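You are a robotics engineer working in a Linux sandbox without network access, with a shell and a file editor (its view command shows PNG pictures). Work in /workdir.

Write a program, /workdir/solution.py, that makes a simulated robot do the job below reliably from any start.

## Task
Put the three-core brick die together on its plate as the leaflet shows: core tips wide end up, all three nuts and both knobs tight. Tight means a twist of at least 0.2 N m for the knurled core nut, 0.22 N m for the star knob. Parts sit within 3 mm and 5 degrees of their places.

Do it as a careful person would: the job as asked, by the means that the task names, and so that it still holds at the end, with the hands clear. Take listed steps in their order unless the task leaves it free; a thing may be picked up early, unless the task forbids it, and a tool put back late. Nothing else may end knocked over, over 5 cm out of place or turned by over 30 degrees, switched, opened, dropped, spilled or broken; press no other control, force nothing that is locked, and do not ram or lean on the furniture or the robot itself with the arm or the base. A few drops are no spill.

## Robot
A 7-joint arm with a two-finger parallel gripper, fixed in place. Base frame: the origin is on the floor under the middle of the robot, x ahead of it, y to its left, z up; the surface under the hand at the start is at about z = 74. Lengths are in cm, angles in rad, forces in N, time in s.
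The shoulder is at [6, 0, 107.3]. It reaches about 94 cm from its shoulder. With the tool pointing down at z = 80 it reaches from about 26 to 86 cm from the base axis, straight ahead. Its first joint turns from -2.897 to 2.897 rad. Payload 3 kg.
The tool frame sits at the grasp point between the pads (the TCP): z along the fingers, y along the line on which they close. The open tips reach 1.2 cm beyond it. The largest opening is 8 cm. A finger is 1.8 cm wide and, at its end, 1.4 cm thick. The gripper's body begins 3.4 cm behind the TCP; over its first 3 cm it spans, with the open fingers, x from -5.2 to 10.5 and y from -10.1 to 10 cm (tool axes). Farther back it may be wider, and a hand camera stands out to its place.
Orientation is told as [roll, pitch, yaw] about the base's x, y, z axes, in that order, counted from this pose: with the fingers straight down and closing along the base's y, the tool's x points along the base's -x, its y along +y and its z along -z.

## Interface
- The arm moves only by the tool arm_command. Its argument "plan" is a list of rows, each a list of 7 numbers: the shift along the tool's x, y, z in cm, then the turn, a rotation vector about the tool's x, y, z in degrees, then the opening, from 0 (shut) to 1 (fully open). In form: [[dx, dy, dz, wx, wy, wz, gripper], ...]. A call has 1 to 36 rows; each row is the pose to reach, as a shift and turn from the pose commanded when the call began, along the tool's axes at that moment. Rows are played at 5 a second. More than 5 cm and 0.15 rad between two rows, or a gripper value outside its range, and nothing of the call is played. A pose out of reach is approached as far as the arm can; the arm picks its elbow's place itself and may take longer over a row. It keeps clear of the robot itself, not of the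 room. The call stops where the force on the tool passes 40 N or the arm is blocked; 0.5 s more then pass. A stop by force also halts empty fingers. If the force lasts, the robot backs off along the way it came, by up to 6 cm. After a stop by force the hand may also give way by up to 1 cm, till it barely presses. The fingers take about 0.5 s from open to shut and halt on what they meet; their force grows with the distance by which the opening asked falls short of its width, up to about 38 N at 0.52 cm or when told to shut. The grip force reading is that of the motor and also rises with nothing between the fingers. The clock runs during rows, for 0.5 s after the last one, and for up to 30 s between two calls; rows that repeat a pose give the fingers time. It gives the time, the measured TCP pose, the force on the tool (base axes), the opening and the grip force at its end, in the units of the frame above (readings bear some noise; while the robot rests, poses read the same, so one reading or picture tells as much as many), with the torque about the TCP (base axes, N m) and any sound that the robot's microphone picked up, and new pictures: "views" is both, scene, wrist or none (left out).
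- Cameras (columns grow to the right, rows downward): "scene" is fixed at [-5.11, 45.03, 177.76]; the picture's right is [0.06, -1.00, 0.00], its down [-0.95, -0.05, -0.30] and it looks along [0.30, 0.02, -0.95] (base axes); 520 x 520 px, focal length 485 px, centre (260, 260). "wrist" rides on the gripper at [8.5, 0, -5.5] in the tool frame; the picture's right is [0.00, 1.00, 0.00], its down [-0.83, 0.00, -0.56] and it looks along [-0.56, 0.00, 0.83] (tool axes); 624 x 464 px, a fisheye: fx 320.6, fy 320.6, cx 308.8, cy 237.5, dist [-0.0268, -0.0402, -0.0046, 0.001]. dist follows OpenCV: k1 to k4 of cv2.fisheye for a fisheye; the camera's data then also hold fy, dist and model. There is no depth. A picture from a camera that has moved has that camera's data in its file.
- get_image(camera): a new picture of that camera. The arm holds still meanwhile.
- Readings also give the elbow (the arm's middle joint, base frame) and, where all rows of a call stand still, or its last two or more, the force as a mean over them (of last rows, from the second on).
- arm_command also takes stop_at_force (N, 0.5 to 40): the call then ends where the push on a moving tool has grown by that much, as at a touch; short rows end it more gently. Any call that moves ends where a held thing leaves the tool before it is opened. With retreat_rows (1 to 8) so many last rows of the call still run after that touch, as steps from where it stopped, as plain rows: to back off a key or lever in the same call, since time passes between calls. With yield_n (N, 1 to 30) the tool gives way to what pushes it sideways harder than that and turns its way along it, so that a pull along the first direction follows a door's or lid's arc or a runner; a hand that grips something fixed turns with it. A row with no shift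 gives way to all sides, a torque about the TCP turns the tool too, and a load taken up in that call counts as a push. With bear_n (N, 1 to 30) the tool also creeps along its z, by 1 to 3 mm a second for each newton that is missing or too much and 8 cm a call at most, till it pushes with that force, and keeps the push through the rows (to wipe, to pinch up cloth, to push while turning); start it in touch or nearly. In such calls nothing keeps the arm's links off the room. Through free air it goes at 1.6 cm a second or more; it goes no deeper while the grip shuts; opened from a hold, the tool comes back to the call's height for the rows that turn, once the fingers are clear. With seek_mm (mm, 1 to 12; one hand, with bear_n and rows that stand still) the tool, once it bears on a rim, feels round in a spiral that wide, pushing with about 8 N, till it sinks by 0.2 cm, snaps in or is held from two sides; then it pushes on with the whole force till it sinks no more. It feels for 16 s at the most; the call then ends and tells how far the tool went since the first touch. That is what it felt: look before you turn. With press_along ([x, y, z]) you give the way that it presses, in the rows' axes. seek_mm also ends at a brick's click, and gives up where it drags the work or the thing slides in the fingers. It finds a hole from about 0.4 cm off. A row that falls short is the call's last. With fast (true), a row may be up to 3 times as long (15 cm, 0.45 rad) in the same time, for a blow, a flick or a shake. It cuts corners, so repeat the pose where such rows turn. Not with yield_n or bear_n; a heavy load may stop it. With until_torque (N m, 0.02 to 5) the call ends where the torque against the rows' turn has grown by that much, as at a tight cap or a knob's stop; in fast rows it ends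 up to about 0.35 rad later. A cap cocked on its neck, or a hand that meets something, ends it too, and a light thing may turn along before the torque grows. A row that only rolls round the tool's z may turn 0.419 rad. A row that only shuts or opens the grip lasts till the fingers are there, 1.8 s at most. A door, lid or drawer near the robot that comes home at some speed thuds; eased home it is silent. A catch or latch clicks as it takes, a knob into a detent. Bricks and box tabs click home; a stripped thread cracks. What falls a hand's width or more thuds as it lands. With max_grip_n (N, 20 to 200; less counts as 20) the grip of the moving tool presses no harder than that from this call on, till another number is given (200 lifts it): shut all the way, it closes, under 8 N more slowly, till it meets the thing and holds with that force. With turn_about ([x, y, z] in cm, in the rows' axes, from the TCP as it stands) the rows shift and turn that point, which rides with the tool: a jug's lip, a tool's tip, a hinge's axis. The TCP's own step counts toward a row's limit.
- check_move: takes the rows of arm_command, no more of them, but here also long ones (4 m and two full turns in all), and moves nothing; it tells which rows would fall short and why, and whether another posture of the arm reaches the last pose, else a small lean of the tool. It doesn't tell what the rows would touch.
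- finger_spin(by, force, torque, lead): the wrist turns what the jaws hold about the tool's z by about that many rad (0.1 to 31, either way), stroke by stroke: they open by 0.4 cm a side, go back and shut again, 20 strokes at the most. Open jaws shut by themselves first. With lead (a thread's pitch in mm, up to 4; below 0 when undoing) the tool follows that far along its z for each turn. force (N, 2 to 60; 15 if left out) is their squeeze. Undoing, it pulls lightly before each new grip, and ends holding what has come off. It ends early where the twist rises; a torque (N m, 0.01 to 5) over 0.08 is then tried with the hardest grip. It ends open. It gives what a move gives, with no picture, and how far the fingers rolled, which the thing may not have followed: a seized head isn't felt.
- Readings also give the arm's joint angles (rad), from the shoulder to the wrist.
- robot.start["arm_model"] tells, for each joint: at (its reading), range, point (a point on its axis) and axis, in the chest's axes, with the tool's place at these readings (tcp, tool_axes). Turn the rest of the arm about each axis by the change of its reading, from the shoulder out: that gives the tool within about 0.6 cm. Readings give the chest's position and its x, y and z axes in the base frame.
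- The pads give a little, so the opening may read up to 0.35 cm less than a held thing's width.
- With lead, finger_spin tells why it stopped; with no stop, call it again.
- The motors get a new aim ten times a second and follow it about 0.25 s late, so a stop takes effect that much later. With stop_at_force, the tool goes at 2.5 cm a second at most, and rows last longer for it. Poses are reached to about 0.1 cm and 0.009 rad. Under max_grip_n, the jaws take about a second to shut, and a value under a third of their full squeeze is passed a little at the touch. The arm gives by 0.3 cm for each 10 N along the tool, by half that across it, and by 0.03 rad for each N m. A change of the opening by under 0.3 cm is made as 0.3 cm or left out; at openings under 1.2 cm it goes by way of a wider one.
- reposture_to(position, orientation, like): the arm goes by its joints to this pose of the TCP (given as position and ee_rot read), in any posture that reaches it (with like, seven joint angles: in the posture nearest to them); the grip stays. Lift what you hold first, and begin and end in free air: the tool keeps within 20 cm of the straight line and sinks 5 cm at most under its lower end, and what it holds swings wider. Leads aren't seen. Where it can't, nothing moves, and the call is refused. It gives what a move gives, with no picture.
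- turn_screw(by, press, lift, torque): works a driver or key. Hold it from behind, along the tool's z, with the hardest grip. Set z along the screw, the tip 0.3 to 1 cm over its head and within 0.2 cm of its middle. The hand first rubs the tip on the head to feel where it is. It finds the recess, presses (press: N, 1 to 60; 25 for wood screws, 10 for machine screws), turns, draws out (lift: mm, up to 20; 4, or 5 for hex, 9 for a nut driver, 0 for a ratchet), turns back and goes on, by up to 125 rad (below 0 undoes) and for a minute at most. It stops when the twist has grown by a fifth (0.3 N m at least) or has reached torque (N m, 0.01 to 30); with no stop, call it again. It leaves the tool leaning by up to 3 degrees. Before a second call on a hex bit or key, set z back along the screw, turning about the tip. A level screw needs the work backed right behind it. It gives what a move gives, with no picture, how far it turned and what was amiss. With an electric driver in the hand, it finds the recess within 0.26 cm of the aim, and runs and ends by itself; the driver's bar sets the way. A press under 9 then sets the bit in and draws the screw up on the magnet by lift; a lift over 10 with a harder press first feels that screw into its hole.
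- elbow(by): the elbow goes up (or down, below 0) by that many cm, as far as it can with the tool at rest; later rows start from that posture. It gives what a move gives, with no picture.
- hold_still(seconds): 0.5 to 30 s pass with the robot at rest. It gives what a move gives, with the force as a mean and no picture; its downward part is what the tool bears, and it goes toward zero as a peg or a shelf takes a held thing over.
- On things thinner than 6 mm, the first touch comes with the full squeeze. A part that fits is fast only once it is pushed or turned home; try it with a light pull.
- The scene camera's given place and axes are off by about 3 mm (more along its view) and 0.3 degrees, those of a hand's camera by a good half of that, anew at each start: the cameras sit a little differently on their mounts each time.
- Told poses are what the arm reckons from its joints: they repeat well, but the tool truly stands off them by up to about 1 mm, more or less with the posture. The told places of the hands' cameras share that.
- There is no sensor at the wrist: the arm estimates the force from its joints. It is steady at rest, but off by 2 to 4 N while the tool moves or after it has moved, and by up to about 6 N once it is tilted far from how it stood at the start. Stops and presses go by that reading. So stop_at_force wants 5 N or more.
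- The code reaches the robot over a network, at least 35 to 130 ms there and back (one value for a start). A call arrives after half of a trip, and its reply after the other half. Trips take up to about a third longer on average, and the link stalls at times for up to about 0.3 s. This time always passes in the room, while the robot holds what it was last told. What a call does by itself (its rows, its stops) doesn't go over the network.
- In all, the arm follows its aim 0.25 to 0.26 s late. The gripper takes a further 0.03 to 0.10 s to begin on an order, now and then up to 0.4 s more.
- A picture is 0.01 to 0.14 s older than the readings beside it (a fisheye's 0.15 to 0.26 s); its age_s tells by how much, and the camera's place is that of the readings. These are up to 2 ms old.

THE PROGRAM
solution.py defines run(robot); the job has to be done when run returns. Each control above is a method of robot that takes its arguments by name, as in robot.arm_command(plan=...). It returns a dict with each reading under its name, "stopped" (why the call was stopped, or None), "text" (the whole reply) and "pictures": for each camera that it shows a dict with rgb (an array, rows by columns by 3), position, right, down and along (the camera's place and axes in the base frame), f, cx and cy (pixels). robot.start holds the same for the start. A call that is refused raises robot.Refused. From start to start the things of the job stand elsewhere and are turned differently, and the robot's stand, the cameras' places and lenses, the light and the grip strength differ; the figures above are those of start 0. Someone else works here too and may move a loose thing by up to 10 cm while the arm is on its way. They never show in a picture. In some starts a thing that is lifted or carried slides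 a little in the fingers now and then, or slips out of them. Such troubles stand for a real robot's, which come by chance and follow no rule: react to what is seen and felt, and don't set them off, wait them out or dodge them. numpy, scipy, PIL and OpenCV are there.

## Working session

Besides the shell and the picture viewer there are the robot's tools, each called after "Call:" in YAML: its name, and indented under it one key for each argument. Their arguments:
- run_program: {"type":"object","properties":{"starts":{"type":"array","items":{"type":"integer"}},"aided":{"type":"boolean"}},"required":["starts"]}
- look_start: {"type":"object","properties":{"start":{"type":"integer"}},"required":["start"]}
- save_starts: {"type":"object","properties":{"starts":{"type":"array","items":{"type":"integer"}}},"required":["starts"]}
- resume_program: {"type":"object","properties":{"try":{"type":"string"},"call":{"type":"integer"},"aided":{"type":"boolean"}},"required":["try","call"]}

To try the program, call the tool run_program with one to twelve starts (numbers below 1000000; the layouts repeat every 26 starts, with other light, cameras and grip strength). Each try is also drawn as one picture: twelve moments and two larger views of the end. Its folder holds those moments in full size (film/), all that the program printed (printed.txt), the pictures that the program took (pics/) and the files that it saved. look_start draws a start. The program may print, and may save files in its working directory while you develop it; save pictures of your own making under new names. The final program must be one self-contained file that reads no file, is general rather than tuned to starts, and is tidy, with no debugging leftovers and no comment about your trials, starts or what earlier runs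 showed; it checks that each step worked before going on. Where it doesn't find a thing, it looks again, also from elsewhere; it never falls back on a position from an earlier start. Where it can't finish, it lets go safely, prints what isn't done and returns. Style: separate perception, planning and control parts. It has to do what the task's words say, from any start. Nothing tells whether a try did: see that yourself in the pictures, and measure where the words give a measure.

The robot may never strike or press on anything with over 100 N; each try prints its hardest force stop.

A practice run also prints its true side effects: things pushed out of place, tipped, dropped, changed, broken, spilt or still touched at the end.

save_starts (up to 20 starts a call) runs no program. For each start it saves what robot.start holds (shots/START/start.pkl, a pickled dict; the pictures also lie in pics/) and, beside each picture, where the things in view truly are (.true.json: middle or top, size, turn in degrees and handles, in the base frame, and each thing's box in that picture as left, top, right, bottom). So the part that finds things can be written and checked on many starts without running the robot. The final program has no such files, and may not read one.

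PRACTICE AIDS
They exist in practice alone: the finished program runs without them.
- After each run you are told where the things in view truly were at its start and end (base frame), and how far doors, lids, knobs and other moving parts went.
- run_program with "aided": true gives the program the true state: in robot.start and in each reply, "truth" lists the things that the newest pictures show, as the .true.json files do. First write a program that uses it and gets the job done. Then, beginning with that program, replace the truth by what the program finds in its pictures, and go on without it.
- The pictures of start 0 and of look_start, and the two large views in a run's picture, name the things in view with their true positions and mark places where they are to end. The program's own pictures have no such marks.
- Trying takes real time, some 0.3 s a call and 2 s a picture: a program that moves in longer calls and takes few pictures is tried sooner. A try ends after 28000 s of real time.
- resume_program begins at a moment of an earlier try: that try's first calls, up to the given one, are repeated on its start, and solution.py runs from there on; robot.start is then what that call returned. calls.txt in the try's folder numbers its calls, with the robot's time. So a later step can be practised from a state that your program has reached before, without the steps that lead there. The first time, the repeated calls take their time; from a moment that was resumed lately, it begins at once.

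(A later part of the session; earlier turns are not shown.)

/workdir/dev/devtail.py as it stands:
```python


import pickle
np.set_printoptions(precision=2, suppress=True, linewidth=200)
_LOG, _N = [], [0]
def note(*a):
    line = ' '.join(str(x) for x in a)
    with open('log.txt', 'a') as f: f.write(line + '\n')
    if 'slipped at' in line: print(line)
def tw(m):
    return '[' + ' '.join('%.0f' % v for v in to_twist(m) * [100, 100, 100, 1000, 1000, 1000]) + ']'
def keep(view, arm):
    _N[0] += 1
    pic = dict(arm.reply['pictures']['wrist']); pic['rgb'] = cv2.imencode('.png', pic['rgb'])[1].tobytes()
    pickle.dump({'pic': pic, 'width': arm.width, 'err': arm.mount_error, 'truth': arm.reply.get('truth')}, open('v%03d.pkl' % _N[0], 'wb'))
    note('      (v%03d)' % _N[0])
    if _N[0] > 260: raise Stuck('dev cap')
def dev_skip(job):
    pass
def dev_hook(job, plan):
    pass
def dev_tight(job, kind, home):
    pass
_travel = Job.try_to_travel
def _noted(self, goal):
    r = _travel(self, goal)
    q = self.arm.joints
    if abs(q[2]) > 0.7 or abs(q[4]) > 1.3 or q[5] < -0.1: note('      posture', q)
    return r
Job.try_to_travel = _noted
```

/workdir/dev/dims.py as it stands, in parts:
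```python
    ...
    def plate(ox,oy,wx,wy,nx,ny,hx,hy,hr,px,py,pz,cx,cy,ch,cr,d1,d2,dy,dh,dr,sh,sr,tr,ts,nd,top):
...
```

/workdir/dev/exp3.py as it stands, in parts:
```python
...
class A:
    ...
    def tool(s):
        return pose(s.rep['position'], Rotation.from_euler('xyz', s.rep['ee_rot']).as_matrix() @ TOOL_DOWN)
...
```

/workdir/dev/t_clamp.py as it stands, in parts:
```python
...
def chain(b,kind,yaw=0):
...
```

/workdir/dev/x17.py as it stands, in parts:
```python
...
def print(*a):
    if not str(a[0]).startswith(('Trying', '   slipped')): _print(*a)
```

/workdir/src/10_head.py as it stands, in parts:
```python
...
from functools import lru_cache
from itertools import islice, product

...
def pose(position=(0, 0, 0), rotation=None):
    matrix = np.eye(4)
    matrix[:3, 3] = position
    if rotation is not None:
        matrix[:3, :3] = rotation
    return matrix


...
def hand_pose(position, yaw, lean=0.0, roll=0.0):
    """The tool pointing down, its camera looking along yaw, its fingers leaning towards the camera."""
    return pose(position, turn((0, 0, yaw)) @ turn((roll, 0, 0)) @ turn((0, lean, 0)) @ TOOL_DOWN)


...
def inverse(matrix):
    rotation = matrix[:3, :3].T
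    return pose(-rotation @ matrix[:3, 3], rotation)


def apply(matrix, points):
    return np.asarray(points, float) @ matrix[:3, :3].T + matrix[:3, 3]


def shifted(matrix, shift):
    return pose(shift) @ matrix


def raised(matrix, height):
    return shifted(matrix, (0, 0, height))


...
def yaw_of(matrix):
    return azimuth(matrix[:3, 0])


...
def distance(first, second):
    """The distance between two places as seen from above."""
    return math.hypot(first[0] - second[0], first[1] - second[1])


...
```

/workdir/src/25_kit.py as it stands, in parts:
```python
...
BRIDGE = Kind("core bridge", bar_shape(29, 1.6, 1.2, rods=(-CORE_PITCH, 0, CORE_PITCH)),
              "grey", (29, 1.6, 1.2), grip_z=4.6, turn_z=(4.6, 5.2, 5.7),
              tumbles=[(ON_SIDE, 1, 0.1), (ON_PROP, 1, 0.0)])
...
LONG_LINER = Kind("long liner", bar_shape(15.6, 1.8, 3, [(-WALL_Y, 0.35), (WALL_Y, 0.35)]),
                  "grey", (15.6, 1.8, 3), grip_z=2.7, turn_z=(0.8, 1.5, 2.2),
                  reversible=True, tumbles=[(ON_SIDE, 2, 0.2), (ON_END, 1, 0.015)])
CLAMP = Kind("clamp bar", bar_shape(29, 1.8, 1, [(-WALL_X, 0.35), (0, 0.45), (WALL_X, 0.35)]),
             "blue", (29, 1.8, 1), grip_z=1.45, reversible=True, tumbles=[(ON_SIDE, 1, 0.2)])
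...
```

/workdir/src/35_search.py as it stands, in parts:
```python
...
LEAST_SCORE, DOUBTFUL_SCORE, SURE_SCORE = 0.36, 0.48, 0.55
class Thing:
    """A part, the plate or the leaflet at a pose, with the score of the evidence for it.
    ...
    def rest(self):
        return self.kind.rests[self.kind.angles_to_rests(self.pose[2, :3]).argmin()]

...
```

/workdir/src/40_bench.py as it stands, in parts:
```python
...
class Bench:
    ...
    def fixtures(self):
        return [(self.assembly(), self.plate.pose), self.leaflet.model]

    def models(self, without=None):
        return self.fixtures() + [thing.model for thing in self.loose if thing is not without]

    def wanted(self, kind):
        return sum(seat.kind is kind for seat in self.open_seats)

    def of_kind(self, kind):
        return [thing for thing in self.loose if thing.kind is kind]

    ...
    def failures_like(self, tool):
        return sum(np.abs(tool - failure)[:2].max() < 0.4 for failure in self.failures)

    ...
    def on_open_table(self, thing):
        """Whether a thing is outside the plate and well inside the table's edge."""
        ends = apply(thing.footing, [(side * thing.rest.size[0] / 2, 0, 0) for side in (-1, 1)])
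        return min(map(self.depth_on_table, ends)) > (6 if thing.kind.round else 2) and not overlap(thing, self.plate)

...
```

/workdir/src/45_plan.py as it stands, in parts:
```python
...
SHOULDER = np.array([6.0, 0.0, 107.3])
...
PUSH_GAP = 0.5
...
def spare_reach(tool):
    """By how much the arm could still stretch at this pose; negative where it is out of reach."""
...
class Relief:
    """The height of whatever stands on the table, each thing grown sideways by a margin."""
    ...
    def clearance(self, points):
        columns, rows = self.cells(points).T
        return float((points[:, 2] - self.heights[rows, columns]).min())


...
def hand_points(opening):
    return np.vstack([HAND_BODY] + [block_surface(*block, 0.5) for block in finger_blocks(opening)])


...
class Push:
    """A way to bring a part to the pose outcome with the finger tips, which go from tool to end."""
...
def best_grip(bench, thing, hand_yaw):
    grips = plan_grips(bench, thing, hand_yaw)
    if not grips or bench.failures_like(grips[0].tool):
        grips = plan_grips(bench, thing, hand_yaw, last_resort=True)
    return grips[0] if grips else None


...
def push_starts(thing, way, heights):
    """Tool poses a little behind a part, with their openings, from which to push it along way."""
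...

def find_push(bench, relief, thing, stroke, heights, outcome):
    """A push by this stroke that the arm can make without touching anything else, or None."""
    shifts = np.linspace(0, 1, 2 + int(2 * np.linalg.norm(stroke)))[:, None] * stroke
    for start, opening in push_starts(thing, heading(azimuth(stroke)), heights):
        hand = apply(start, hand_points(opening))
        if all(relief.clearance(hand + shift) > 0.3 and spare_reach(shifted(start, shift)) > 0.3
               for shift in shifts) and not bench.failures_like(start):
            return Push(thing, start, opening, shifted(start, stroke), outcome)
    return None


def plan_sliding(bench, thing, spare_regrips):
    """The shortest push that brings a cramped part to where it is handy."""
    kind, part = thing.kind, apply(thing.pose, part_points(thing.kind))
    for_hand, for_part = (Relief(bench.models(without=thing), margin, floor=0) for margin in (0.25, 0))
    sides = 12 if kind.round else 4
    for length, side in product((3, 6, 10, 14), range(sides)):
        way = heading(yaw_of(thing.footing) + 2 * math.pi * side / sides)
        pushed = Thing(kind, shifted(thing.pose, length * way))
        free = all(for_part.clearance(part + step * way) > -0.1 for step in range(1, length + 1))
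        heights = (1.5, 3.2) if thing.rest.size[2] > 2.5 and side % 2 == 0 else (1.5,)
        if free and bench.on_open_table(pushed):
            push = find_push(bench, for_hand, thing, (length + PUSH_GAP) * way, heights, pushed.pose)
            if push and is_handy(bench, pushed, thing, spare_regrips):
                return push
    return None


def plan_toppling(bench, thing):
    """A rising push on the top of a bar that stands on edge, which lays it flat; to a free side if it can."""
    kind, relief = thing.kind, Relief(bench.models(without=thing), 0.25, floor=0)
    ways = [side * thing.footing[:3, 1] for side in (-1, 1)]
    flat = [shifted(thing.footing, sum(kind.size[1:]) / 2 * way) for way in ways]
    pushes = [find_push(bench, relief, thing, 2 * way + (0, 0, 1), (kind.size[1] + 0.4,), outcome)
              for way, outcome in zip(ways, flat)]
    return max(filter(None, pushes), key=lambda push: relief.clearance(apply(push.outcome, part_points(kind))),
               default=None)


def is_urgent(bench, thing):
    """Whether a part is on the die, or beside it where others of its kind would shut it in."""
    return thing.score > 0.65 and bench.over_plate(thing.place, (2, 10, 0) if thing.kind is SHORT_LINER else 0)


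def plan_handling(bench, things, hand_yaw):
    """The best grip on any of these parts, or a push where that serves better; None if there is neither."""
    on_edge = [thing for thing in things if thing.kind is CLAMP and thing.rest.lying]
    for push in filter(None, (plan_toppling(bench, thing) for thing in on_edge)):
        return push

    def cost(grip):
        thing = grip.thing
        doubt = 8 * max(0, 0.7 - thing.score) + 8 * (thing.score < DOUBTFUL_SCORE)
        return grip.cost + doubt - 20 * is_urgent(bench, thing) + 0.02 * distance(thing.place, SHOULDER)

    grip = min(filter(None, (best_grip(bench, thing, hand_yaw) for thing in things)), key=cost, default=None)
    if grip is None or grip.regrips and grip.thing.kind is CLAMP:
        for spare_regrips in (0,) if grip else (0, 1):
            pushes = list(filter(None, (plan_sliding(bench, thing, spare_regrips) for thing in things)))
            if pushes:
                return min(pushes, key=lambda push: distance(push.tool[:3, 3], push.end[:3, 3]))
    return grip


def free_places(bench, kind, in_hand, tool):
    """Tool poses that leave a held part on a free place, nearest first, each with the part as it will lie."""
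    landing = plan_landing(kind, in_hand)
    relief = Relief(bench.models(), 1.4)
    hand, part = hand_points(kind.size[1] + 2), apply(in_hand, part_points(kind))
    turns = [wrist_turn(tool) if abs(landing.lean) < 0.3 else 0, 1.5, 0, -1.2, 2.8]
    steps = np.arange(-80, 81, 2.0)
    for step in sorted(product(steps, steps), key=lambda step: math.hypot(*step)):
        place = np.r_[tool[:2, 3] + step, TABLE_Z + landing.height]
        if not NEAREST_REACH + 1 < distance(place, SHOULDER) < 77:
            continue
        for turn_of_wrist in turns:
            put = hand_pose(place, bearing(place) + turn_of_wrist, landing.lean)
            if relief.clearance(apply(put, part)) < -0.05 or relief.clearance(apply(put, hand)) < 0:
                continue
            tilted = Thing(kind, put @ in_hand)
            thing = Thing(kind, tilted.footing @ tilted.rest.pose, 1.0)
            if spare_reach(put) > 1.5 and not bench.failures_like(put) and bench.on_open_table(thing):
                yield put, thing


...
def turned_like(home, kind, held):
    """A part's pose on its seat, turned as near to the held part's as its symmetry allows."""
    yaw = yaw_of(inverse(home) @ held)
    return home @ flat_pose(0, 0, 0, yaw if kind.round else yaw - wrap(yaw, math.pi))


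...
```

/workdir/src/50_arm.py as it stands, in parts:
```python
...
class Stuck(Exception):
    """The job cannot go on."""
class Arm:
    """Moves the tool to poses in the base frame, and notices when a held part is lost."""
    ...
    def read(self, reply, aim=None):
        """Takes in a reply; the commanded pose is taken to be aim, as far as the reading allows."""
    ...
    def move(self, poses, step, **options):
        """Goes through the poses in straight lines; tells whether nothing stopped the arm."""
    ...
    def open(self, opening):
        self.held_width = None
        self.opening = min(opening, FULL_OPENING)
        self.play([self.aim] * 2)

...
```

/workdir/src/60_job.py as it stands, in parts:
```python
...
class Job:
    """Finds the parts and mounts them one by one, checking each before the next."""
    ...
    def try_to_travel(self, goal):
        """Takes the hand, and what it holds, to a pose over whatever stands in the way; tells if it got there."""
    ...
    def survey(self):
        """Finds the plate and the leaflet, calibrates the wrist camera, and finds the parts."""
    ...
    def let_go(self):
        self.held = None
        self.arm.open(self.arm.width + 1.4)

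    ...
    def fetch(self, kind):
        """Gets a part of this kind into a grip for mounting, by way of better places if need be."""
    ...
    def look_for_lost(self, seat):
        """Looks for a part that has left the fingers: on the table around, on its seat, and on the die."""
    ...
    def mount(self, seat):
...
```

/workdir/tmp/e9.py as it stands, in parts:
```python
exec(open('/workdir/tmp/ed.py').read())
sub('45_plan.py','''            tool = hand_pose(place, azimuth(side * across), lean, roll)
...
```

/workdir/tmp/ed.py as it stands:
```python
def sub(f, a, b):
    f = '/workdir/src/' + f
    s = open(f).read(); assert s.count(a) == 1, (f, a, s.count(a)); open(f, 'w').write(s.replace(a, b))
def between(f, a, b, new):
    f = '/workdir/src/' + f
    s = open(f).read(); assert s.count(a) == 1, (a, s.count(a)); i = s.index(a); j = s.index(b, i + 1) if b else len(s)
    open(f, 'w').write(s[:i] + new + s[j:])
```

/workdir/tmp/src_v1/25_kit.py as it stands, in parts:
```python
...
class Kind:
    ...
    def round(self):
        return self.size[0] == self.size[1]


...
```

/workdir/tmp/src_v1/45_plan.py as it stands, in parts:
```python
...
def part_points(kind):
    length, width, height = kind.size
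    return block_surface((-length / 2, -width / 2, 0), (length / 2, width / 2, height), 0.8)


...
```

View /workdir/tmp/a.png

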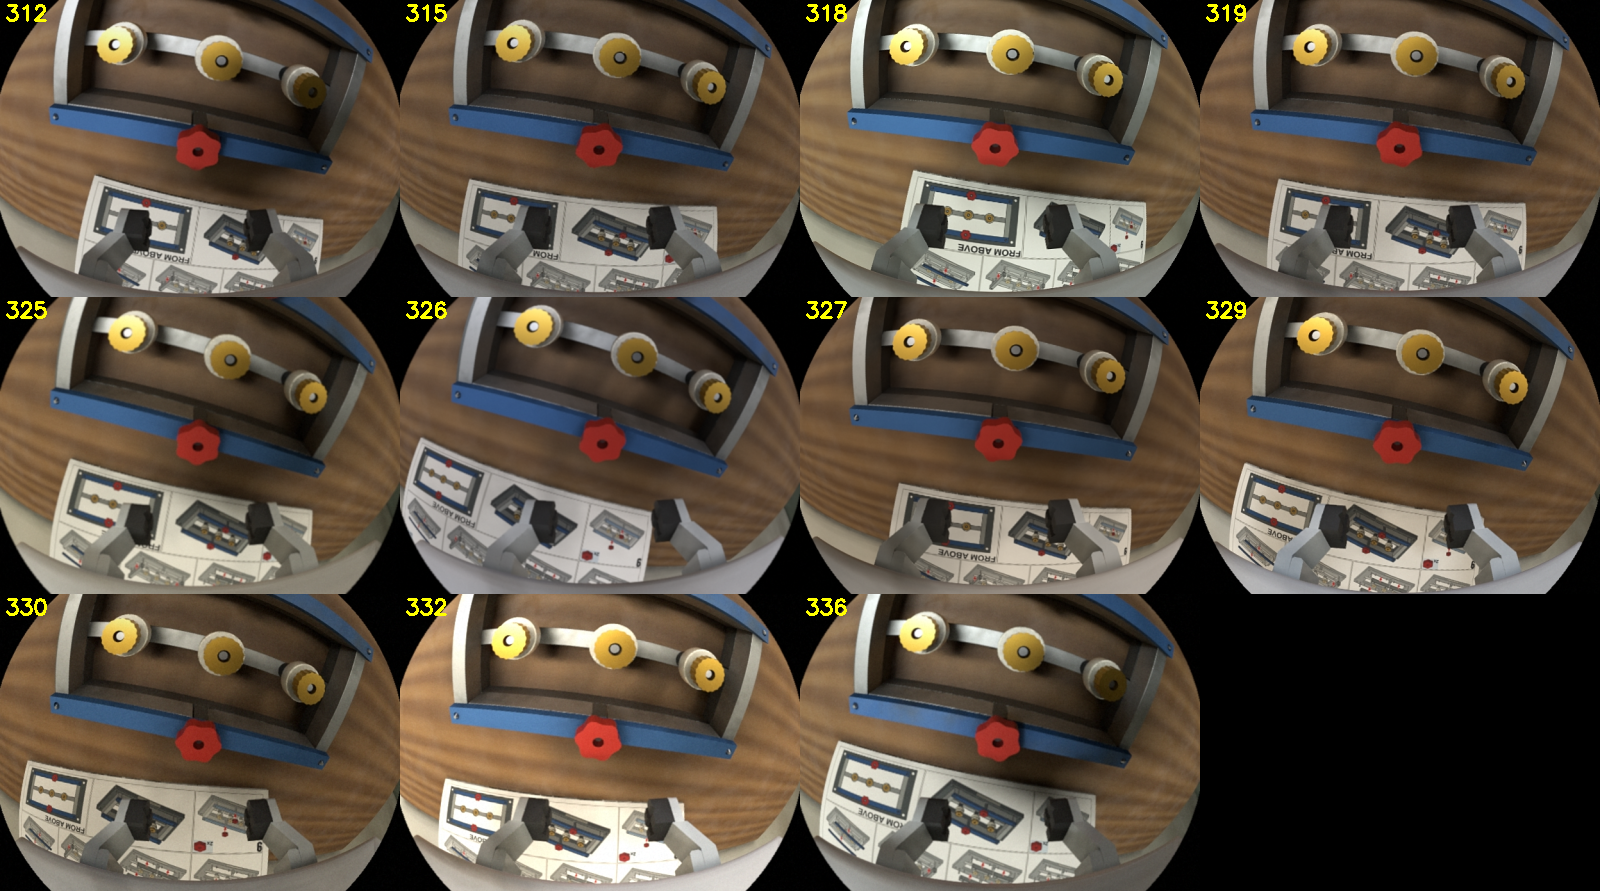

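```bash
cd /workdir; ls -t runs | head -24 | tail -12; for f in dev/x2[0-3]*; do echo "== $f"; cat $f; done; for r in $(ls -d runs/03[7-9]* runs/04[01]*); do echo "== $r"; grep -v "plate\|in hand\|sits\|seen\|survey" $r/printed.txt | cut -c1-170 | tail -45; done
```

```text
041_start266
040_start266
039_start266
038_start266
037_start266
036_start271
036_start262
036_start269
036_start261
036_start266
036_start268
036_start281
== dev/x20.py

def x_setup(self, filled=15):
    arm = self.arm
    P = from_twist(np.array([37.964, 45.095, 73.974, 0, 0, -0.779]))
    arm.mount_error = np.array([-0.107, 0.177, -0.389, -0.002, 0, 0])
    self.bench = b = Bench(Thing(PLATE, P), Thing(LEAFLET, P @ flat_pose(0, 19, 0, 0)))
    for s in list(b.open_seats)[:filled]: b.fill(s)
    arm.opening, arm.held_width = 0.0, arm.width
    self.held, self.in_hand = LONG_LINER, inverse(hand_pose((0, 0, 2.7), 0))
    return b.open_seats[0]
def x_show(self, tag, home):
    r = self.arm.reply
    t = [(t['centre'], t['yaw'], t['tilt'], t['foot_top_z']) for t in r.get('truth', []) if t['name'] == 'long liner' and t['centre'][0] > 42]
    print(tag, r['time'], 'off', self.offset(home), 'ang', (hand_angles(self.arm.tool) * 1000).round(), 'F', r['ft_force'], r['gripper_force'], t)
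def x_work(self):
    arm = self.arm
    seat = x_setup(self)
    plate, home = self.aim_at(seat)
    x_show(self, 'hover', home)
    for bias in (0, -0.06, 0.06, -0.1, 0.1):
        h = shifted(home, plate[:3, :3] @ (bias, 0, 0))
        poses = way_in(seat, plate, h, self.in_hand)
        arm.move([poses[0]] * 2, 0.5)
        ok = arm.move(poses[1:], 0.3, stop_at_force=14)
        x_show(self, 'bias %.2f %s' % (bias, ok), home)
        print('  ', arm.reply['stopped'])
        arm.look(); x_show(self, '   look', home)
        if self.offset(home)[2] > 0.3: break
        arm.move([raised(home, 5.1) @ inverse(self.in_hand)], 0.3)
        plate, home = self.aim_at(seat)
        x_show(self, '   up', home)
    arm.held_width = None
Job.work = x_work
Job.withdraw = lambda self: None
== dev/x21.py

def x_setup(self, filled=15):
    arm = self.arm
    P = from_twist(np.array([37.964, 45.095, 73.974, 0, 0, -0.779]))
    arm.mount_error = np.array([-0.107, 0.177, -0.389, -0.002, 0, 0])
    self.bench = b = Bench(Thing(PLATE, P), Thing(LEAFLET, P @ flat_pose(0, 19, 0, 0)))
    for s in list(b.open_seats)[:filled]: b.fill(s)
    arm.opening, arm.held_width = 0.0, arm.width
    self.held, self.in_hand = LONG_LINER, inverse(hand_pose((0, 0, 2.7), 0))
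    return b.open_seats[0]
def x_show(self, tag, home):
    r = self.arm.reply
    t = [(t['centre'], t['yaw'], t['tilt'], t['foot_top_z']) for t in r.get('truth', []) if t['name'] == 'long liner' and t['centre'][0] > 42]
    print(tag, r['time'], 'off', self.offset(home), 'ang', (hand_angles(self.arm.tool) * 1000).round(), 'F', r['ft_force'], r['gripper_force'], t)
def x_work(self):
    arm = self.arm
    seat = x_setup(self); b = self.bench
    plate, home = self.aim_at(seat)
    b.table = apply(b.plate.pose, [(-35, -25, 0), (35, -25, 0), (35, 15, 0), (-35, 15, 0)])[:, :2].astype(np.float32)
    self.put_aside()
    short = b.filled_seats[13]
    print(short.kind.name, short.pose[:3, 3])
    b.filled_seats.remove(short); b.open_seats.insert(0, short)
    ih = inverse(hand_pose((0, 0, 2.7), math.pi))
    for rep in range(2):
        tool = b.plate.pose @ short.pose @ inverse(ih)
        arm.opening = 4.0
        self.travel(raised(tool, 7)); pl = self.fit_plate(arm.look(), short)
        tool = pl @ short.pose @ inverse(ih)
        arm.move([raised(tool, 5), tool], 0.5); arm.shut()
        self.held, self.in_hand = SHORT_LINER, ih
        arm.move([raised(tool, 6.5)], 0.3)
        h = self.insert(short)
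        print('short', self.offset(h), arm.reply['ft_force'], arm.reply['stopped'])
        self.let_go(); arm.rise(LOOK_HEIGHT)
        print(self.find_on_seat(short)[1], [(t['centre'], t['yaw']) for t in arm.reply['truth'] if t['name'] == 'short liner'])
    b.fill(short)
    seat.detour = ()
    self.mount(seat)
Job.work = x_work
Job.withdraw = lambda self: None
== dev/x22.py

def x_setup(self, filled=15):
    arm = self.arm
    P = from_twist(np.array([37.964, 45.095, 73.974, 0, 0, -0.779]))
    arm.mount_error = np.array([-0.107, 0.177, -0.389, -0.002, 0, 0])
    self.bench = b = Bench(Thing(PLATE, P), Thing(LEAFLET, P @ flat_pose(0, 19, 0, 0)))
    for s in list(b.open_seats)[:filled]: b.fill(s)
    arm.opening, arm.held_width = 0.0, arm.width
    self.held, self.in_hand = LONG_LINER, inverse(hand_pose((0, 0, 2.7), 0))
    return b.open_seats[0]
def x_show(self, tag, home):
    r = self.arm.reply
    t = [(t['centre'], t['yaw'], t['tilt'], t['foot_top_z']) for t in r.get('truth', []) if t['name'] == 'long liner' and t['centre'][0] > 42]
    print(tag, r['time'], 'off', self.offset(home), 'ang', (hand_angles(self.arm.tool) * 1000).round(), 'F', r['ft_force'], r['gripper_force'], t)
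def x_work(self):
    arm = self.arm
    seat = x_setup(self); b = self.bench
    plate, home = self.aim_at(seat)
    self.press_home(seat, plate, home); self.let_go(); arm.rise(7); b.fill(seat)
    for nut in (b.filled_seats[9], b.filled_seats[7]):
        c = apply(b.plate.pose, nut.pose[:3, 3])
        arm.opening = 4.2
        self.travel(hand_pose(c + (0, 0, 8), bearing(c) + 0.6))
        c = apply(self.fit_plate(arm.look(), nut), nut.pose[:3, 3])
        def yaw():
            arm.look()
            return [t['yaw'] for t in arm.reply['truth'] if 'nut' in t['name'] and distance(t['centre'], c) < 1]
        def stroke(tag, dz=0.35, rate=0.05, total=1.2, dx=0, dy=0, lean=0, **o):
            start = hand_pose(c + (0, 0, 1.45 + dz), bearing(c) + 0.6)
            arm.move([start @ pose((dx, 0, 0), turn((0, lean, 0)))] * 2, 0.5, stop_at_force=12)
            arm.shut(); arm.held_width = None
            rows = [start @ flat_pose(0, 0, 0, rate * k) @ pose((dx, dy, 0), turn((0, lean, 0))) for k in range(0, min(35, int(total / abs(rate))) + 1)]
            r = arm.play(rows, **o)
            arm.open(4.2)
            print(tag, yaw(), 'grip', r['gripper_force'], r['gripper_width'], 'tz', r['torque'][2], arm.reply['torque'][2], r['ft_force'], r['stopped'])
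        print('nut', c, yaw())
        stroke('std'); stroke('std')
        stroke('deep', dz=0.05); stroke('shallow', dz=0.7)
        stroke('slow', rate=0.015)
        stroke('0.14', rate=0.14, total=1.5)
        stroke('0.4', rate=0.4, total=2.0); stroke('0.4', rate=0.4, total=2.0)
        stroke('dy .2', dy=0.2); stroke('dy -.35', dy=-0.35)
        stroke('dx .6', dx=0.6); stroke('dx 1.1', dx=1.1); stroke('dx -1.1', dx=-1.1)
        stroke('lean', lean=0.3, dz=0.5)
        stroke('undo', rate=-0.05, total=0.8)
        stroke('std'); stroke('std'); stroke('std')
        arm.rise(7)
Job.work = x_work
Job.withdraw = lambda self: None
== dev/x23.py

def x_setup(self, filled=15):
    arm = self.arm
    P = from_twist(np.array([37.964, 45.095, 73.974, 0, 0, -0.779]))
    arm.mount_error = np.array([-0.107, 0.177, -0.389, -0.002, 0, 0])
    self.bench = b = Bench(Thing(PLATE, P), Thing(LEAFLET, P @ flat_pose(0, 19, 0, 0)))
    for s in list(b.open_seats)[:filled]: b.fill(s)
    arm.opening, arm.held_width = 0.0, arm.width
    self.held, self.in_hand = LONG_LINER, inverse(hand_pose((0, 0, 2.7), 0))
    return b.open_seats[0]
def x_show(self, tag, home):
    r = self.arm.reply
    t = [(t['centre'], t['yaw'], t['tilt'], t['foot_top_z']) for t in r.get('truth', []) if t['name'] == 'long liner' and t['centre'][0] > 42]
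    print(tag, r['time'], 'off', self.offset(home), 'ang', (hand_angles(self.arm.tool) * 1000).round(), 'F', r['ft_force'], r['gripper_force'], t)
def x_work(self):
    arm = self.arm
    seat = x_setup(self); b = self.bench
    plate, home = self.aim_at(seat)
    self.press_home(seat, plate, home); self.let_go(); arm.rise(7); b.fill(seat)
    for nut in (b.filled_seats[7],):
        c = apply(b.plate.pose, nut.pose[:3, 3])
        arm.opening = 4.2
        self.travel(hand_pose(c + (0, 0, 8), bearing(c) + 0.6))
        c = apply(self.fit_plate(arm.look(), nut), nut.pose[:3, 3])
        def yaw():
            arm.look()
            return [t['yaw'] for t in arm.reply['truth'] if 'nut' in t['name'] and distance(t['centre'], c) < 1]
        print('nut', c, yaw())
        arm.move([hand_pose(c + (0, 0, 1.8), bearing(c))] * 2, 0.5, stop_at_force=12)
        arm.pull_tight()
        print('after', yaw())
        arm.rise(7)
Job.work = x_work
Job.withdraw = lambda self: None
== runs/037_start266
hover 1591.2 off [ 0.16 -0.01  4.94] ang [794.   2.   0.] F [-0.7, 0.2, -7.3] 23.0 [([47.6, 35.5, 82.7], -135.0, 0, [81.2, 84.2])]
[([47.6, 45.2, 77.7], 135.0), ([28.4, 45.0, 77.7], 135.0), ([37.8, 35.4, 77.7], -45.0), ([38.1, 54.7, 77.7], -45.0)]
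h 4.1 True 1594.8 off [-0.01  0.01  4.09] ang [789.  -3.   0.] F [-0.4, 1.5, -5.1] 23.2 [([47.5, 35.4, 81.9], -135.0, 0, [80.4, 83.4])]
h 3.8 True 1596.9 off [ 0.02 -0.02  3.82] ang [789.  -3.   0.] F [-0.3, -0.5, -4.7] 22.9 [([47.5, 35.4, 81.6], -135.0, 0, [80.1, 83.2])]
h 3.5 True 1598.8 off [ 0.01 -0.01  3.55] ang [789.  -3.   0.] F [-0.6, 0.3, -4.9] 23.2 [([47.5, 35.4, 81.3], -135.0, 0, [79.8, 82.9])]
h 3.2 True 1600.6 off [ 0.03 -0.01  3.22] ang [789.  -3.   0.] F [-1.4, -0.7, -5.9] 23.5 [([47.5, 35.4, 81.0], -135.0, 0, [79.4, 82.5])]
h 3.0 True 1602.5 off [ 0.05 -0.    3.02] ang [789.  -3.   0.] F [-0.7, 0.8, -5.6] 22.9 [([47.5, 35.4, 80.8], -135.0, 0, [79.2, 82.3])]
h 2.8 True 1604.3 off [ 0.04 -0.01  2.88] ang [789.  -5.   0.] F [-0.6, 0.6, -5.1] 23.3 [([47.5, 35.4, 80.7], -135.0, 0, [79.1, 82.2])]
h 2.6 True 1606.4 off [ 0.   -0.02  2.75] ang [789.  -9.   0.] F [-1.6, 0.0, -2.5] 23.0 [([47.5, 35.4, 80.5], -135.0, 2, [78.8, 82.2])]
h 2.4 True 1608.5 off [-0.04  0.02  2.55] ang [787.  -7.   2.] F [-0.9, -0.1, 1.6] 22.9 [([47.5, 35.4, 80.3], -135.0, 4, [78.3, 82.3])]
h 2.0 True 1610.5 off [-0.04  0.02  2.54] ang [787.  -5.   4.] F [-3.6, -2.4, 11.6] 23.0 [([47.5, 35.4, 80.3], -135.0, 4, [78.3, 82.3])]
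The die is assembled.
== runs/038_start266
hover 1591.2 off [ 0.16 -0.01  4.93] ang [794.   2.   0.] F [-0.7, 0.2, -7.3] 23.0 [([47.6, 35.5, 82.7], -135.0, 0, [81.2, 84.2])]
bias 0.00 True 1597.2 off [ 0.03 -0.07 -0.09] ang [787.  -5.   0.] F [0.2, 2.0, -5.9] 23.0 [([47.6, 35.4, 77.7], -135.0, 0, [76.2, 79.2])]
   None
   look 1598.2 off [ 0.02 -0.07 -0.08] ang [787.  -5.   0.] F [0.0, 1.8, -6.1] 22.9 [([47.5, 35.4, 77.7], -135.0, 0, [76.2, 79.2])]
   up 1603.4 off [0.02 0.03 5.17] ang [787.  -5.   0.] F [-1.9, 1.1, -8.3] 23.1 [([47.5, 35.4, 82.9], -135.0, 0, [81.4, 84.5])]
bias -0.06 True 1609.5 off [ 0.02  0.04 -0.09] ang [787.  -5.   0.] F [1.1, 1.4, -5.5] 22.9 [([47.5, 35.4, 77.7], -135.0, 0, [76.2, 79.2])]
   None
   look 1610.6 off [ 0.02  0.04 -0.09] ang [787.  -5.   0.] F [-0.3, 0.8, -4.4] 23.2 [([47.5, 35.4, 77.7], -135.0, 0, [76.2, 79.2])]
   up 1615.8 off [-0.01 -0.07  5.1 ] ang [787.  -5.   0.] F [-0.4, 0.8, -6.6] 22.1 [([47.5, 35.4, 82.9], -135.0, 0, [81.4, 84.4])]
bias 0.06 True 1622.0 off [ 0.02 -0.11 -0.07] ang [787.  -5.   0.] F [-1.7, 0.0, -6.0] 23.0 [([47.6, 35.3, 77.7], -135.0, 0, [76.2, 79.2])]
   None
   look 1623.0 off [ 0.03 -0.1  -0.06] ang [787.  -5.   0.] F [-1.7, -0.5, -6.0] 23.1 [([47.6, 35.4, 77.7], -135.0, 0, [76.2, 79.2])]
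   up 1628.2 off [ 0.   -0.06  5.12] ang [787.  -5.   0.] F [-1.5, 0.7, -7.7] 23.0 [([47.5, 35.4, 82.9], -135.0, 0, [81.4, 84.4])]
bias -0.10 True 1634.2 off [ 0.04  0.02 -0.07] ang [785.  -5.   0.] F [3.3, -3.0, -5.3] 23.3 [([47.5, 35.4, 77.7], -135.0, 0, [76.2, 79.2])]
   None
   look 1635.2 off [ 0.03  0.03 -0.08] ang [785.  -5.   0.] F [2.2, -2.5, -4.4] 22.9 [([47.5, 35.4, 77.7], -135.0, 0, [76.2, 79.2])]
   up 1640.5 off [-0.    0.02  5.16] ang [787.  -5.   0.] F [0.9, 1.0, -6.5] 23.2 [([47.5, 35.4, 82.9], -135.0, 0, [81.4, 84.4])]
bias 0.10 True 1646.4 off [-0.01 -0.08 -0.03] ang [787.  -5.   0.] F [0.1, 1.5, -6.2] 23.3 [([47.6, 35.4, 77.7], -135.0, 0, [76.2, 79.2])]
   None
   look 1647.4 off [-0.01 -0.08 -0.03] ang [787.  -5.   0.] F [-0.2, 1.1, -6.2] 23.3 [([47.6, 35.3, 77.7], -135.0, 0, [76.2, 79.2])]
   up 1652.7 off [ 0.03 -0.08  5.09] ang [787.  -5.   0.] F [-0.9, 0.3, -7.9] 22.9 [([47.6, 35.4, 82.8], -135.0, 0, [81.3, 84.3])]
The die is assembled.
== runs/039_start266
short liner [6.67 6.9  2.2 ]
short [-0.09  0.03 -0.06] [0.5, -1.1, -3.2] None
True [([47.6, 45.3, 77.7], 135.0), ([28.4, 45.0, 77.7], 135.0), ([37.8, 35.4, 77.7], -45.0), ([38.1, 54.7, 77.7], -45.0)]
short [-0.04  0.07 -0.04] [0.0, 1.7, -3.3] None
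True [([47.6, 45.2, 77.7], 135.0), ([28.4, 45.0, 77.7], 135.0), ([37.8, 35.4, 77.7], -45.0), ([38.1, 54.7, 77.7], -45.0)]
The die is assembled.
== runs/040_start266
nut [43.01 40.01 80.16] []
std [] grip 22.6 2.54 tz 0.01 0.01 [0.3, -0.6, 0.3] None
std [] grip 22.4 2.54 tz 0.07 -0.02 [-1.5, 0.9, -0.6] None
deep [] grip 23.0 2.54 tz 0.1 -0.01 [-0.2, -1.5, 0.6] None
shallow [] grip 22.9 2.51 tz 0.01 -0.05 [-0.5, -0.2, -1.2] None
slow [] grip 22.7 2.57 tz 0.12 0.05 [-0.9, 0.5, -0.9] None
0.14 [] grip 23.1 2.6 tz 0.11 0.0 [-1.4, 1.2, 0.1] None
0.4 [29.0] grip 23.1 2.6 tz 0.04 0.02 [0.7, 2.1, -0.9] None
0.4 [29.0] grip 22.8 2.6 tz 0.08 -0.02 [-0.5, -0.1, 0.3] None
dy .2 [] grip 23.0 2.54 tz -0.01 -0.02 [2.6, -3.0, 0.0] None
dy -.35 [] grip 22.6 2.54 tz -0.01 -0.01 [-4.1, 3.7, -1.1] None
dx .6 [] grip 16.4 0.0 tz 0.06 0.09 [-4.0, -2.4, -0.8] stopped in row 18: the held thing left the tool; the commanded pose is now the measured one
dx 1.1 [] grip 17.8 0.0 tz 0.0 -0.11 [-0.3, -3.8, -1.8] stopped in row 14: the held thing left the tool; the commanded pose is now the measured one
dx -1.1 [] grip 18.5 0.0 tz 0.02 -0.02 [0.5, 2.9, -0.5] stopped in row 5: the held thing left the tool; the commanded pose is now the measured one
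lean [] grip 22.2 2.51 tz 0.16 0.1 [0.3, 0.2, 0.0] None
undo [29.0] grip 23.0 2.57 tz -0.03 0.01 [-0.7, -0.5, -0.1] None
std [] grip 23.2 2.54 tz -0.07 0.0 [0.1, 2.1, -0.4] None
std [] grip 22.3 2.54 tz -0.01 -0.03 [-1.5, 0.2, 0.3] None
std [] grip 22.6 2.54 tz -0.13 -0.03 [-1.1, 0.4, -0.7] None
nut [32.82 50.22 80.12] [-69.0]
std [-70.0] grip 23.0 2.54 tz 0.21 -0.02 [-1.1, -0.1, -0.1] None
std [-71.0] grip 22.6 2.54 tz 0.09 -0.02 [-0.5, 0.1, 0.1] None
deep [-72.0] grip 23.3 2.54 tz 0.25 -0.01 [0.5, 0.4, 0.6] None
shallow [-73.0] grip 23.1 2.51 tz 0.08 -0.03 [0.0, -0.2, -0.5] None
slow [-74.0] grip 23.1 2.54 tz -0.03 -0.03 [-0.6, -0.3, 0.7] None
0.14 [-74.0] grip 22.4 2.6 tz 0.01 -0.06 [-1.0, 1.2, 0.5] None
0.4 [-74.0] grip 23.3 2.6 tz 0.08 0.1 [-2.3, 0.6, -1.2] None
0.4 [-76.0] grip 22.9 2.6 tz -0.14 -0.03 [-1.5, 0.7, -1.0] None
dy .2 [-76.0] grip 22.6 2.54 tz 0.04 -0.04 [2.6, -1.6, 0.0] None
dy -.35 [-77.0] grip 23.1 2.54 tz 0.01 -0.01 [-5.0, 4.0, -0.1] None
dx .6 [-77.0] grip 17.9 0.0 tz 0.03 0.01 [-1.8, -2.0, -0.1] stopped in row 21: the held thing left the tool; the commanded pose is now the measured one
dx 1.1 [-77.0] grip 18.5 0.0 tz 0.02 0.03 [-0.6, -2.2, 2.3] stopped in row 8: the held thing left the tool; the commanded pose is now the measured one
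dx -1.1 [-77.0] grip 17.7 0.0 tz -0.01 0.03 [-0.1, 2.5, -0.1] stopped in row 6: the held thing left the tool; the commanded pose is now the measured one
lean [-77.0] grip 23.2 2.51 tz 0.09 0.18 [2.3, -0.8, 4.0] None
undo [-76.0] grip 23.3 2.57 tz 0.09 0.09 [-0.6, 0.7, -1.1] None
std [-77.0] grip 22.9 2.54 tz -0.04 -0.03 [-0.1, 2.0, -1.0] None
std [-77.0] grip 22.6 2.54 tz 0.07 0.09 [0.4, -0.1, -0.3] None
std [-77.0] grip 21.5 2.54 tz -0.01 0.09 [-0.5, 1.3, 0.1] None
The die is assembled.
== runs/041_start266
nut [32.82 50.24 80.11] [-69.0]
after [-78.0]
The die is assembled.
```

```bash
cd /workdir; cat build.sh; cat src/*dev* dev/dev.py 2>/dev/null | head -90; ls dev src
```

```text
#!/bin/bash
# build.sh dev [extra files] | final
cd /workdir
if [ "$1" = final ]; then cat src/[0-9]*.py | grep -v '#dev$' > solution.py
else shift; cat src/[0-9]*.py dev/devtail.py "$@" > solution.py; fi
python -c "import solution"
dev:
base.py
cam.py
dbg.py
devtail.py
dims.py
exp1.py
exp2.py
exp3.py
exp3b.py
exp4.py
lg.sh
ps.py
sheet.py
t1.py
t19.py
t2.py
t29.py
t2b.py
t3.py
t4.py
t5.py
t6.py
t7.py
t_all.py
t_clamp.py
t_col.py
t_cov.py
t_cov2.py
t_detect.py
t_die.py
t_die2.py
t_down.py
t_gap.py
t_leaf.py
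t_nf.py
t_nf2.py
t_nut.py
t_plan.py
t_plan2.py
t_stat.py
t_surv.py
t_surv2.py
t_win.py
tk.py
tk2.py
tk3.py
tk4.py
tk5.py
tn.py
tn2.py
tri.py
x10.py
x11.py
x12.py
x13.py
x14.py
x15.py
x16.py
x17.py
x18.py
x19.py
x20.py
x21.py
x22.py
x23.py
x5.py
x6.py
x7.py
x8.py
x9.py
x_probe.py

src:
10_head.py
20_shapes.py
25_kit.py
30_vision.py
35_search.py
40_bench.py
45_plan.py
50_arm.py
60_job.py
```

```bash
cd /workdir; cat dev/devtail.py; cat dev/x17.py | head -60; cat tmp/ed.py
```

```text
import pickle
np.set_printoptions(precision=2, suppress=True, linewidth=200)
_LOG, _N = [], [0]
def note(*a):
    line = ' '.join(str(x) for x in a)
    with open('log.txt', 'a') as f: f.write(line + '\n')
    if 'slipped at' in line: print(line)
def tw(m):
    return '[' + ' '.join('%.0f' % v for v in to_twist(m) * [100, 100, 100, 1000, 1000, 1000]) + ']'
def keep(view, arm):
    _N[0] += 1
    pic = dict(arm.reply['pictures']['wrist']); pic['rgb'] = cv2.imencode('.png', pic['rgb'])[1].tobytes()
    pickle.dump({'pic': pic, 'width': arm.width, 'err': arm.mount_error, 'truth': arm.reply.get('truth')}, open('v%03d.pkl' % _N[0], 'wb'))
    note('      (v%03d)' % _N[0])
    if _N[0] > 260: raise Stuck('dev cap')
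def dev_skip(job):
    pass
def dev_hook(job, plan):
    pass
def dev_tight(job, kind, home):
    pass
_travel = Job.try_to_travel
def _noted(self, goal):
    r = _travel(self, goal)
    q = self.arm.joints
    if abs(q[2]) > 0.7 or abs(q[4]) > 1.3 or q[5] < -0.1: note('      posture', q)
    return r
Job.try_to_travel = _noted

_RNG = [None]
_ARMED, _LIMIT = [False], [1e9]
def dev_hook(job, plan):
    if not _ARMED[0]: return
    _ARMED[0] = False
    arm, rng = job.arm, _RNG[0]
    way = heading(rng.uniform(0, 6.3))
    if Relief(job.bench.models(), 1.0).clearance(apply(shifted(raised(arm.aim, 4.2), 2 * way), np.vstack([hand_points(4), apply(job.in_hand, part_points(job.held))]))) < 0.5:
        way = 0 * way
    tilt = rng.normal(0, 0.13, 2) * ((1, 1) if job.held.round else (1, 0.3))
    top = raised(arm.aim, 4.2) @ from_twist((0, 0, 0, *tilt, 0))
    arm.move([raised(arm.aim, 2), top], 1.2)
    note('   X drop'); arm.held_width = None
    arm.opening = arm.width + 1.0
    arm.play([shifted(top, way), shifted(top, 2 * way), shifted(top, 2 * way)])
    _LIMIT[0] = arm.reply['time'] + 420
    raise Slipped('dropped for the test')
_look = Arm.look
def look(self):
    if self.reply['time'] > _LIMIT[0] and not self.held_width: _LIMIT[0] = 1e9; raise Stuck('test time')
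    _N[0] = _N[0]
    return _look(self)
Arm.look = look
_keep = keep
def keep(view, arm):
    try: _keep(view, arm)
    except Stuck:
        if _N[0] > 420: raise
def flip_one_nut(job):
    b, real = job.bench, NUT.shape
    fake = Shape()
    for z, r in ((0, 1.32), (1.0, 1.32), (0, 0.42), (1.3, 0.42), (1.3, 0.9)): fake.add_ring(0, 0, z, r)
    fake.add_cone(0, 0, 0, 1.0, 1.32); fake.add_cone(0, 0, 1.0, 1.3, 0.9, outline=False)
    flip = pose((0, 0, 1.3), turn(ON_HEAD))
    def swap(shape):
        NUT.shape = shape; NUT.__post_init__(); part_points.cache_clear()
        for t in b.of_kind(NUT): t.pose = t.pose @ flip
    swap(fake); b.fallen.add(NUT)
    try:
        job.fetch(NUT)
        job.let_go(); job.arm.rise(LOOK_HEIGHT)
    except Setback as s:
        note('SETBACK flipping', s); job.withdraw(); job.held = None
    swap(real); note('   X flipped')
    b.update(job.arm.look(), job.arm.tool[:3, 3], 13)
def x_work(self):
    self.survey()
    b = self.bench
    _RNG[0] = np.random.default_rng(int(1000 * b.plate.pose[0, 3]))
    for seat in b.open_seats:
        if seat.thread:
            seat.pose = raised(seat.pose, seat.thread); seat.guide = max(0.5, seat.guide - seat.thread); seat.thread = 0
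    dead, flipped = [], False
    for seat in list(b.open_seats):
        if seat.kind in (TIP, NUT) and seat.pose[0, 3] in dead:
            b.open_seats.remove(seat); continue
        note(seat.kind.name, seat.pose[:2, 3], 't', self.arm.reply['time'])
        try:
            _LIMIT[0], _ARMED[0] = 1e9, False
def sub(f, a, b):
    f = '/workdir/src/' + f
    s = open(f).read(); assert s.count(a) == 1, (f, a, s.count(a)); open(f, 'w').write(s.replace(a, b))
def between(f, a, b, new):
    f = '/workdir/src/' + f
    s = open(f).read(); assert s.count(a) == 1, (a, s.count(a)); i = s.index(a); j = s.index(b, i + 1) if b else len(s)
    open(f, 'w').write(s[:i] + new + s[j:])
```

```bash
cd /workdir; python - <<'E'
exec(open('/workdir/tmp/ed.py').read())
between('45_plan.py','def find_push(','def plan_sliding(','''def find_push(bench, relief, thing, starts, stroke, outcome):
    """A push by this stroke from the first of the starts at which it touches nothing else, or None."""
    shifts = np.linspace(0, 1, 2 + int(2 * np.linalg.norm(stroke)))[:, None] * stroke
    for start, opening in starts:
        hand = apply(start, hand_points(opening))
        if all(relief.clearance(hand + shift) > 0.3 and spare_reach(shifted(start, shift)) > 0.3
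               for shift in shifts) and not bench.failures_like(start):
            return Push(thing, start, opening, shifted(start, stroke), outcome)
    return None


''')
sub('45_plan.py','''            push = find_push(bench, for_hand, thing, (length + PUSH_GAP) * way, heights, pushed.pose)
''','''            starts = push_starts(thing, way, heights)
            push = find_push(bench, for_hand, thing, starts, (length + PUSH_GAP) * way, pushed.pose)
''')
between('45_plan.py','def plan_toppling(','def is_urgent(','''def plan_toppling(bench, thing):
    """A rising push on the top of a bar that stands on edge, which lays it flat; to a free side if it can."""
    kind, relief = thing.kind, Relief(bench.models(without=thing), 0.25, floor=0)
    ways = [side * thing.footing[:3, 1] for side in (-1, 1)]
    pushes = [find_push(bench, relief, thing, push_starts(thing, way, [kind.size[1] + above]), 2 * way + (0, 0, rise),
                        shifted(thing.footing, sum(kind.size[1:]) / 2 * way))
              for above, rise in ((0.4, 1.0), (0.8, 0.5)) for way in ways]
    return max(filter(None, pushes), key=lambda push: relief.clearance(apply(push.outcome, part_points(kind))),
               default=None)


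def plan_ploughing(bench, thing):
    """A stroke from a bar's end to its middle, a finger on either side, to shove away a bar that lies against it."""
    kind, footing = thing.kind, thing.footing
    relief = Relief(bench.fixtures() + [other.model for other in bench.loose if other.kind is not kind], 0.25, floor=0)
    behind, opening = kind.size[0] / 2 + 2.5, thing.rest.size[1] + 1.4
    for swing, lean, side in product((0, math.pi), (0, 0.2, -0.2), (-1, 1)):
        way = side * footing[:3, 0]
        start = hand_pose(footing[:3, 3] - behind * way + (0, 0, 1.5 + 0.8 * abs(lean)), yaw_of(footing) + swing, lean)
        shoved = Thing(kind, shifted(thing.pose, behind * way))
        if bench.on_open_table(shoved) and relief.clearance(apply(shoved.pose, part_points(kind))) > -0.1:
            push = find_push(bench, relief, thing, [(start, opening)], (behind + 1.5) * way, thing.pose)
            if push:
                return push
    return None


''')
between('45_plan.py','def plan_handling(','def free_places(','''def plan_handling(bench, things, hand_yaw):
    """The best grip on any of these parts, or a push where that serves better; None if there is neither.

    Two clamp bars that lie against each other are hard to make out and to grip. So the one nearer to the
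    plate is taken first, lest the other be carried over it, and after every second miss they are parted.
    """
    bars = [thing for thing in things if thing.kind is CLAMP]
    partings = filter(None, (plan_ploughing(bench, bar) for bar in bars if bench.wanted(CLAMP) > 1))
    topplings = filter(None, (plan_toppling(bench, bar) for bar in bars if bar.rest.lying))
    for push in chain(partings if len(bench.failures) % 3 == 2 else (), topplings):
        return push

    def cost(grip):
        thing = grip.thing
        doubt = 8 * max(0, 0.7 - thing.score) + 8 * (thing.score < DOUBTFUL_SCORE)
        nearness = max(0, 25 - abs(apply(inverse(bench.plate.pose), thing.place)[1]))
        priority = 25 * is_urgent(bench, thing) + 0.5 * nearness * (thing in bars and not grip.regrips)
        return grip.cost + doubt - priority + 0.02 * distance(thing.place, SHOULDER)

    grip = min(filter(None, (best_grip(bench, thing, hand_yaw) for thing in things)), key=cost, default=None)
    if grip is None or grip.regrips and grip.thing.kind is CLAMP:
        for spare_regrips in (0,) if grip else (0, 1):
            pushes = list(filter(None, (plan_sliding(bench, thing, spare_regrips) for thing in things)))
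            if pushes:
                return min(pushes, key=lambda push: distance(push.tool[:3, 3], push.end[:3, 3]))
    return grip or next(partings, None)


''')
E
grep -n "itertools" src/10_head.py; sed -i 's/from itertools import islice, product/from itertools import chain, islice, product/' src/10_head.py; grep -n "itertools" src/10_head.py; sed -n 1,40p src/10_head.py; grep -n "def finger_blocks" -A12 src/*.py; grep -n "def hand_pose" -A14 src/10_head.py; grep -n "def yaw_of" -A4 src/10_head.py
```

```text
11:from itertools import islice, product
11:from itertools import chain, islice, product
"""Assembles the three-core brick die in the order of its leaflet.

Perception fits edge models of the plate and the parts to the pictures, planning
chooses parts, grips and paths, and control moves the arm and checks each step.
Lengths are in cm, angles in rad, forces in N; a pose is a 4 x 4 matrix.
"""
import math
from contextlib import suppress
from dataclasses import dataclass
from functools import lru_cache
from itertools import chain, islice, product

import cv2
import numpy as np
from scipy.spatial.transform import Rotation

# =============================================================================
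# Poses
# =============================================================================

TOOL_DOWN = np.diag([-1.0, 1.0, -1.0])


def pose(position=(0, 0, 0), rotation=None):
    matrix = np.eye(4)
    matrix[:3, 3] = position
    if rotation is not None:
        matrix[:3, :3] = rotation
    return matrix


def turn(vector):
    return Rotation.from_rotvec(vector).as_matrix()


def flat_pose(x, y, z, yaw=0.0):
    return pose((x, y, z), turn((0, 0, yaw)))


def hand_pose(position, yaw, lean=0.0, roll=0.0):
src/20_shapes.py:207:def finger_blocks(opening):
src/20_shapes.py-208-    blocks = []
src/20_shapes.py-209-    for y0, y1, z0, z1, x in ((0, 1.45, -0.9, 1.1, 0.9), (0.9, 2.1, -2.2, -0.9, 1.0),
src/20_shapes.py-210-                              (0.9, 2.7, -3.4, -1.6, 1.05)):
src/20_shapes.py-211-        y0, y1 = y0 + opening / 2, y1 + opening / 2
src/20_shapes.py-212-        blocks += [((-x, y0, z0), (x, y1, z1)), ((-x, -y1, z0), (x, -y0, z1))]
src/20_shapes.py-213-    return blocks
src/20_shapes.py-214-
src/20_shapes.py-215-
src/20_shapes.py-216-def hand_shape(opening):
src/20_shapes.py-217-    """What the wrist camera sees of the gripper, in the tool frame."""
src/20_shapes.py-218-    shape = Shape()
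src/20_shapes.py-219-    for low, high in [((-3.0, -10, -9), (2.2, 10, -3.4)), *finger_blocks(opening)]:
40:def hand_pose(position, yaw, lean=0.0, roll=0.0):
41-    """The tool pointing down, its camera looking along yaw, its fingers leaning towards the camera."""
42-    return pose(position, turn((0, 0, yaw)) @ turn((roll, 0, 0)) @ turn((0, lean, 0)) @ TOOL_DOWN)
43-
44-
45-def from_twist(twist):
46-    return pose(twist[:3], turn(twist[3:]))
47-
48-
49-def to_twist(matrix):
50-    return np.r_[matrix[:3, 3], Rotation.from_matrix(matrix[:3, :3]).as_rotvec()]
51-
52-
53-def inverse(matrix):
54-    rotation = matrix[:3, :3].T
74:def yaw_of(matrix):
75-    return azimuth(matrix[:3, 0])
76-
77-
78-def hand_angles(tool):
```

```bash
cd /workdir; python - <<'E'
exec(open('/workdir/tmp/ed.py').read())
sub('45_plan.py','((0.4, 1.0), (0.8, 0.5))','((0.4, 1.0), (0.65, 0.5))')
E
cat > dev/x24.py <<'E'

_LIMIT = [1e9]
_look = Arm.look
def look(self):
    if self.reply['time'] > _LIMIT[0] and not self.held_width: _LIMIT[0] = 1e9; raise Stuck('test time')
    return _look(self)
Arm.look = look
def bars(job):
    P = inverse(job.bench.plate.pose)
    return [(apply(P, t['centre']).round(1).tolist(), round(t['yaw'] - math.degrees(yaw_of(job.bench.plate.pose))) % 180, t['tilt']) for t in job.arm.reply.get('truth', []) if t['name'] == 'clamp bar']
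_push, _take = Job.push, Job.take
def push(self, p):
    P = inverse(self.bench.plate.pose)
    print('  push', self.arm.reply['time'], (P @ p.tool)[:3, 3], (P @ p.end)[:3, 3], p.opening, 'thing', apply(P, p.thing.place), bars(self)); _push(self, p)
def take(self, g, v):
    if g.thing.kind is CLAMP: print('  take', self.arm.reply['time'], apply(inverse(self.bench.plate.pose), g.thing.place), CLAMP.rests.index(g.thing.rest), g.regrips, bars(self))
    _take(self, g, v)
Job.push, Job.take = push, take
def x_work(self):
    self.survey()
    b, arm = self.bench, self.arm
    first = [s for s in b.open_seats if s.kind in (BRIDGE, LONG_LINER, CLAMP)]
    b.open_seats = first + [s for s in b.open_seats if s not in first]
    for s in first[:3]: self.mount(s)
    self.fetch(CLAMP)
    rng = np.random.default_rng(int(1000 * b.plate.pose[0, 3]))
    other = b.of_kind(CLAMP)[0]
    toward = other.footing[:3, 1] * np.sign(other.footing[:3, 1] @ b.plate.pose[:3, 1])
    v = int(rng.integers(4))
    off, h = ((1.4, 1.15), (2.1, 1.15), (1.2, 1.15), (1.3, 3.0))[v]
    home = turned_like(shifted(other.footing, off * toward + (0, 0, h) + rng.normal(0, 0.7) * other.footing[:3, 0]), CLAMP, arm.tool @ self.in_hand)
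    tool = home @ inverse(self.in_hand)
    self.try_to_travel(raised(tool, 4)); arm.move([tool] * 2, 0.5, stop_at_force=10)
    self.let_go(); arm.rise(4); arm.look()
    print('PILE', v, arm.reply['time'], bars(self))
    _LIMIT[0] = arm.reply['time'] + 330
    self.look_for_lost(first[3])
    for s in first[3:]:
        self.mount(s); print('mounted', arm.reply['time'], bars(self))
Job.work = x_work
E
./build.sh dev dev/x24.py
```

```text
(no output)
```

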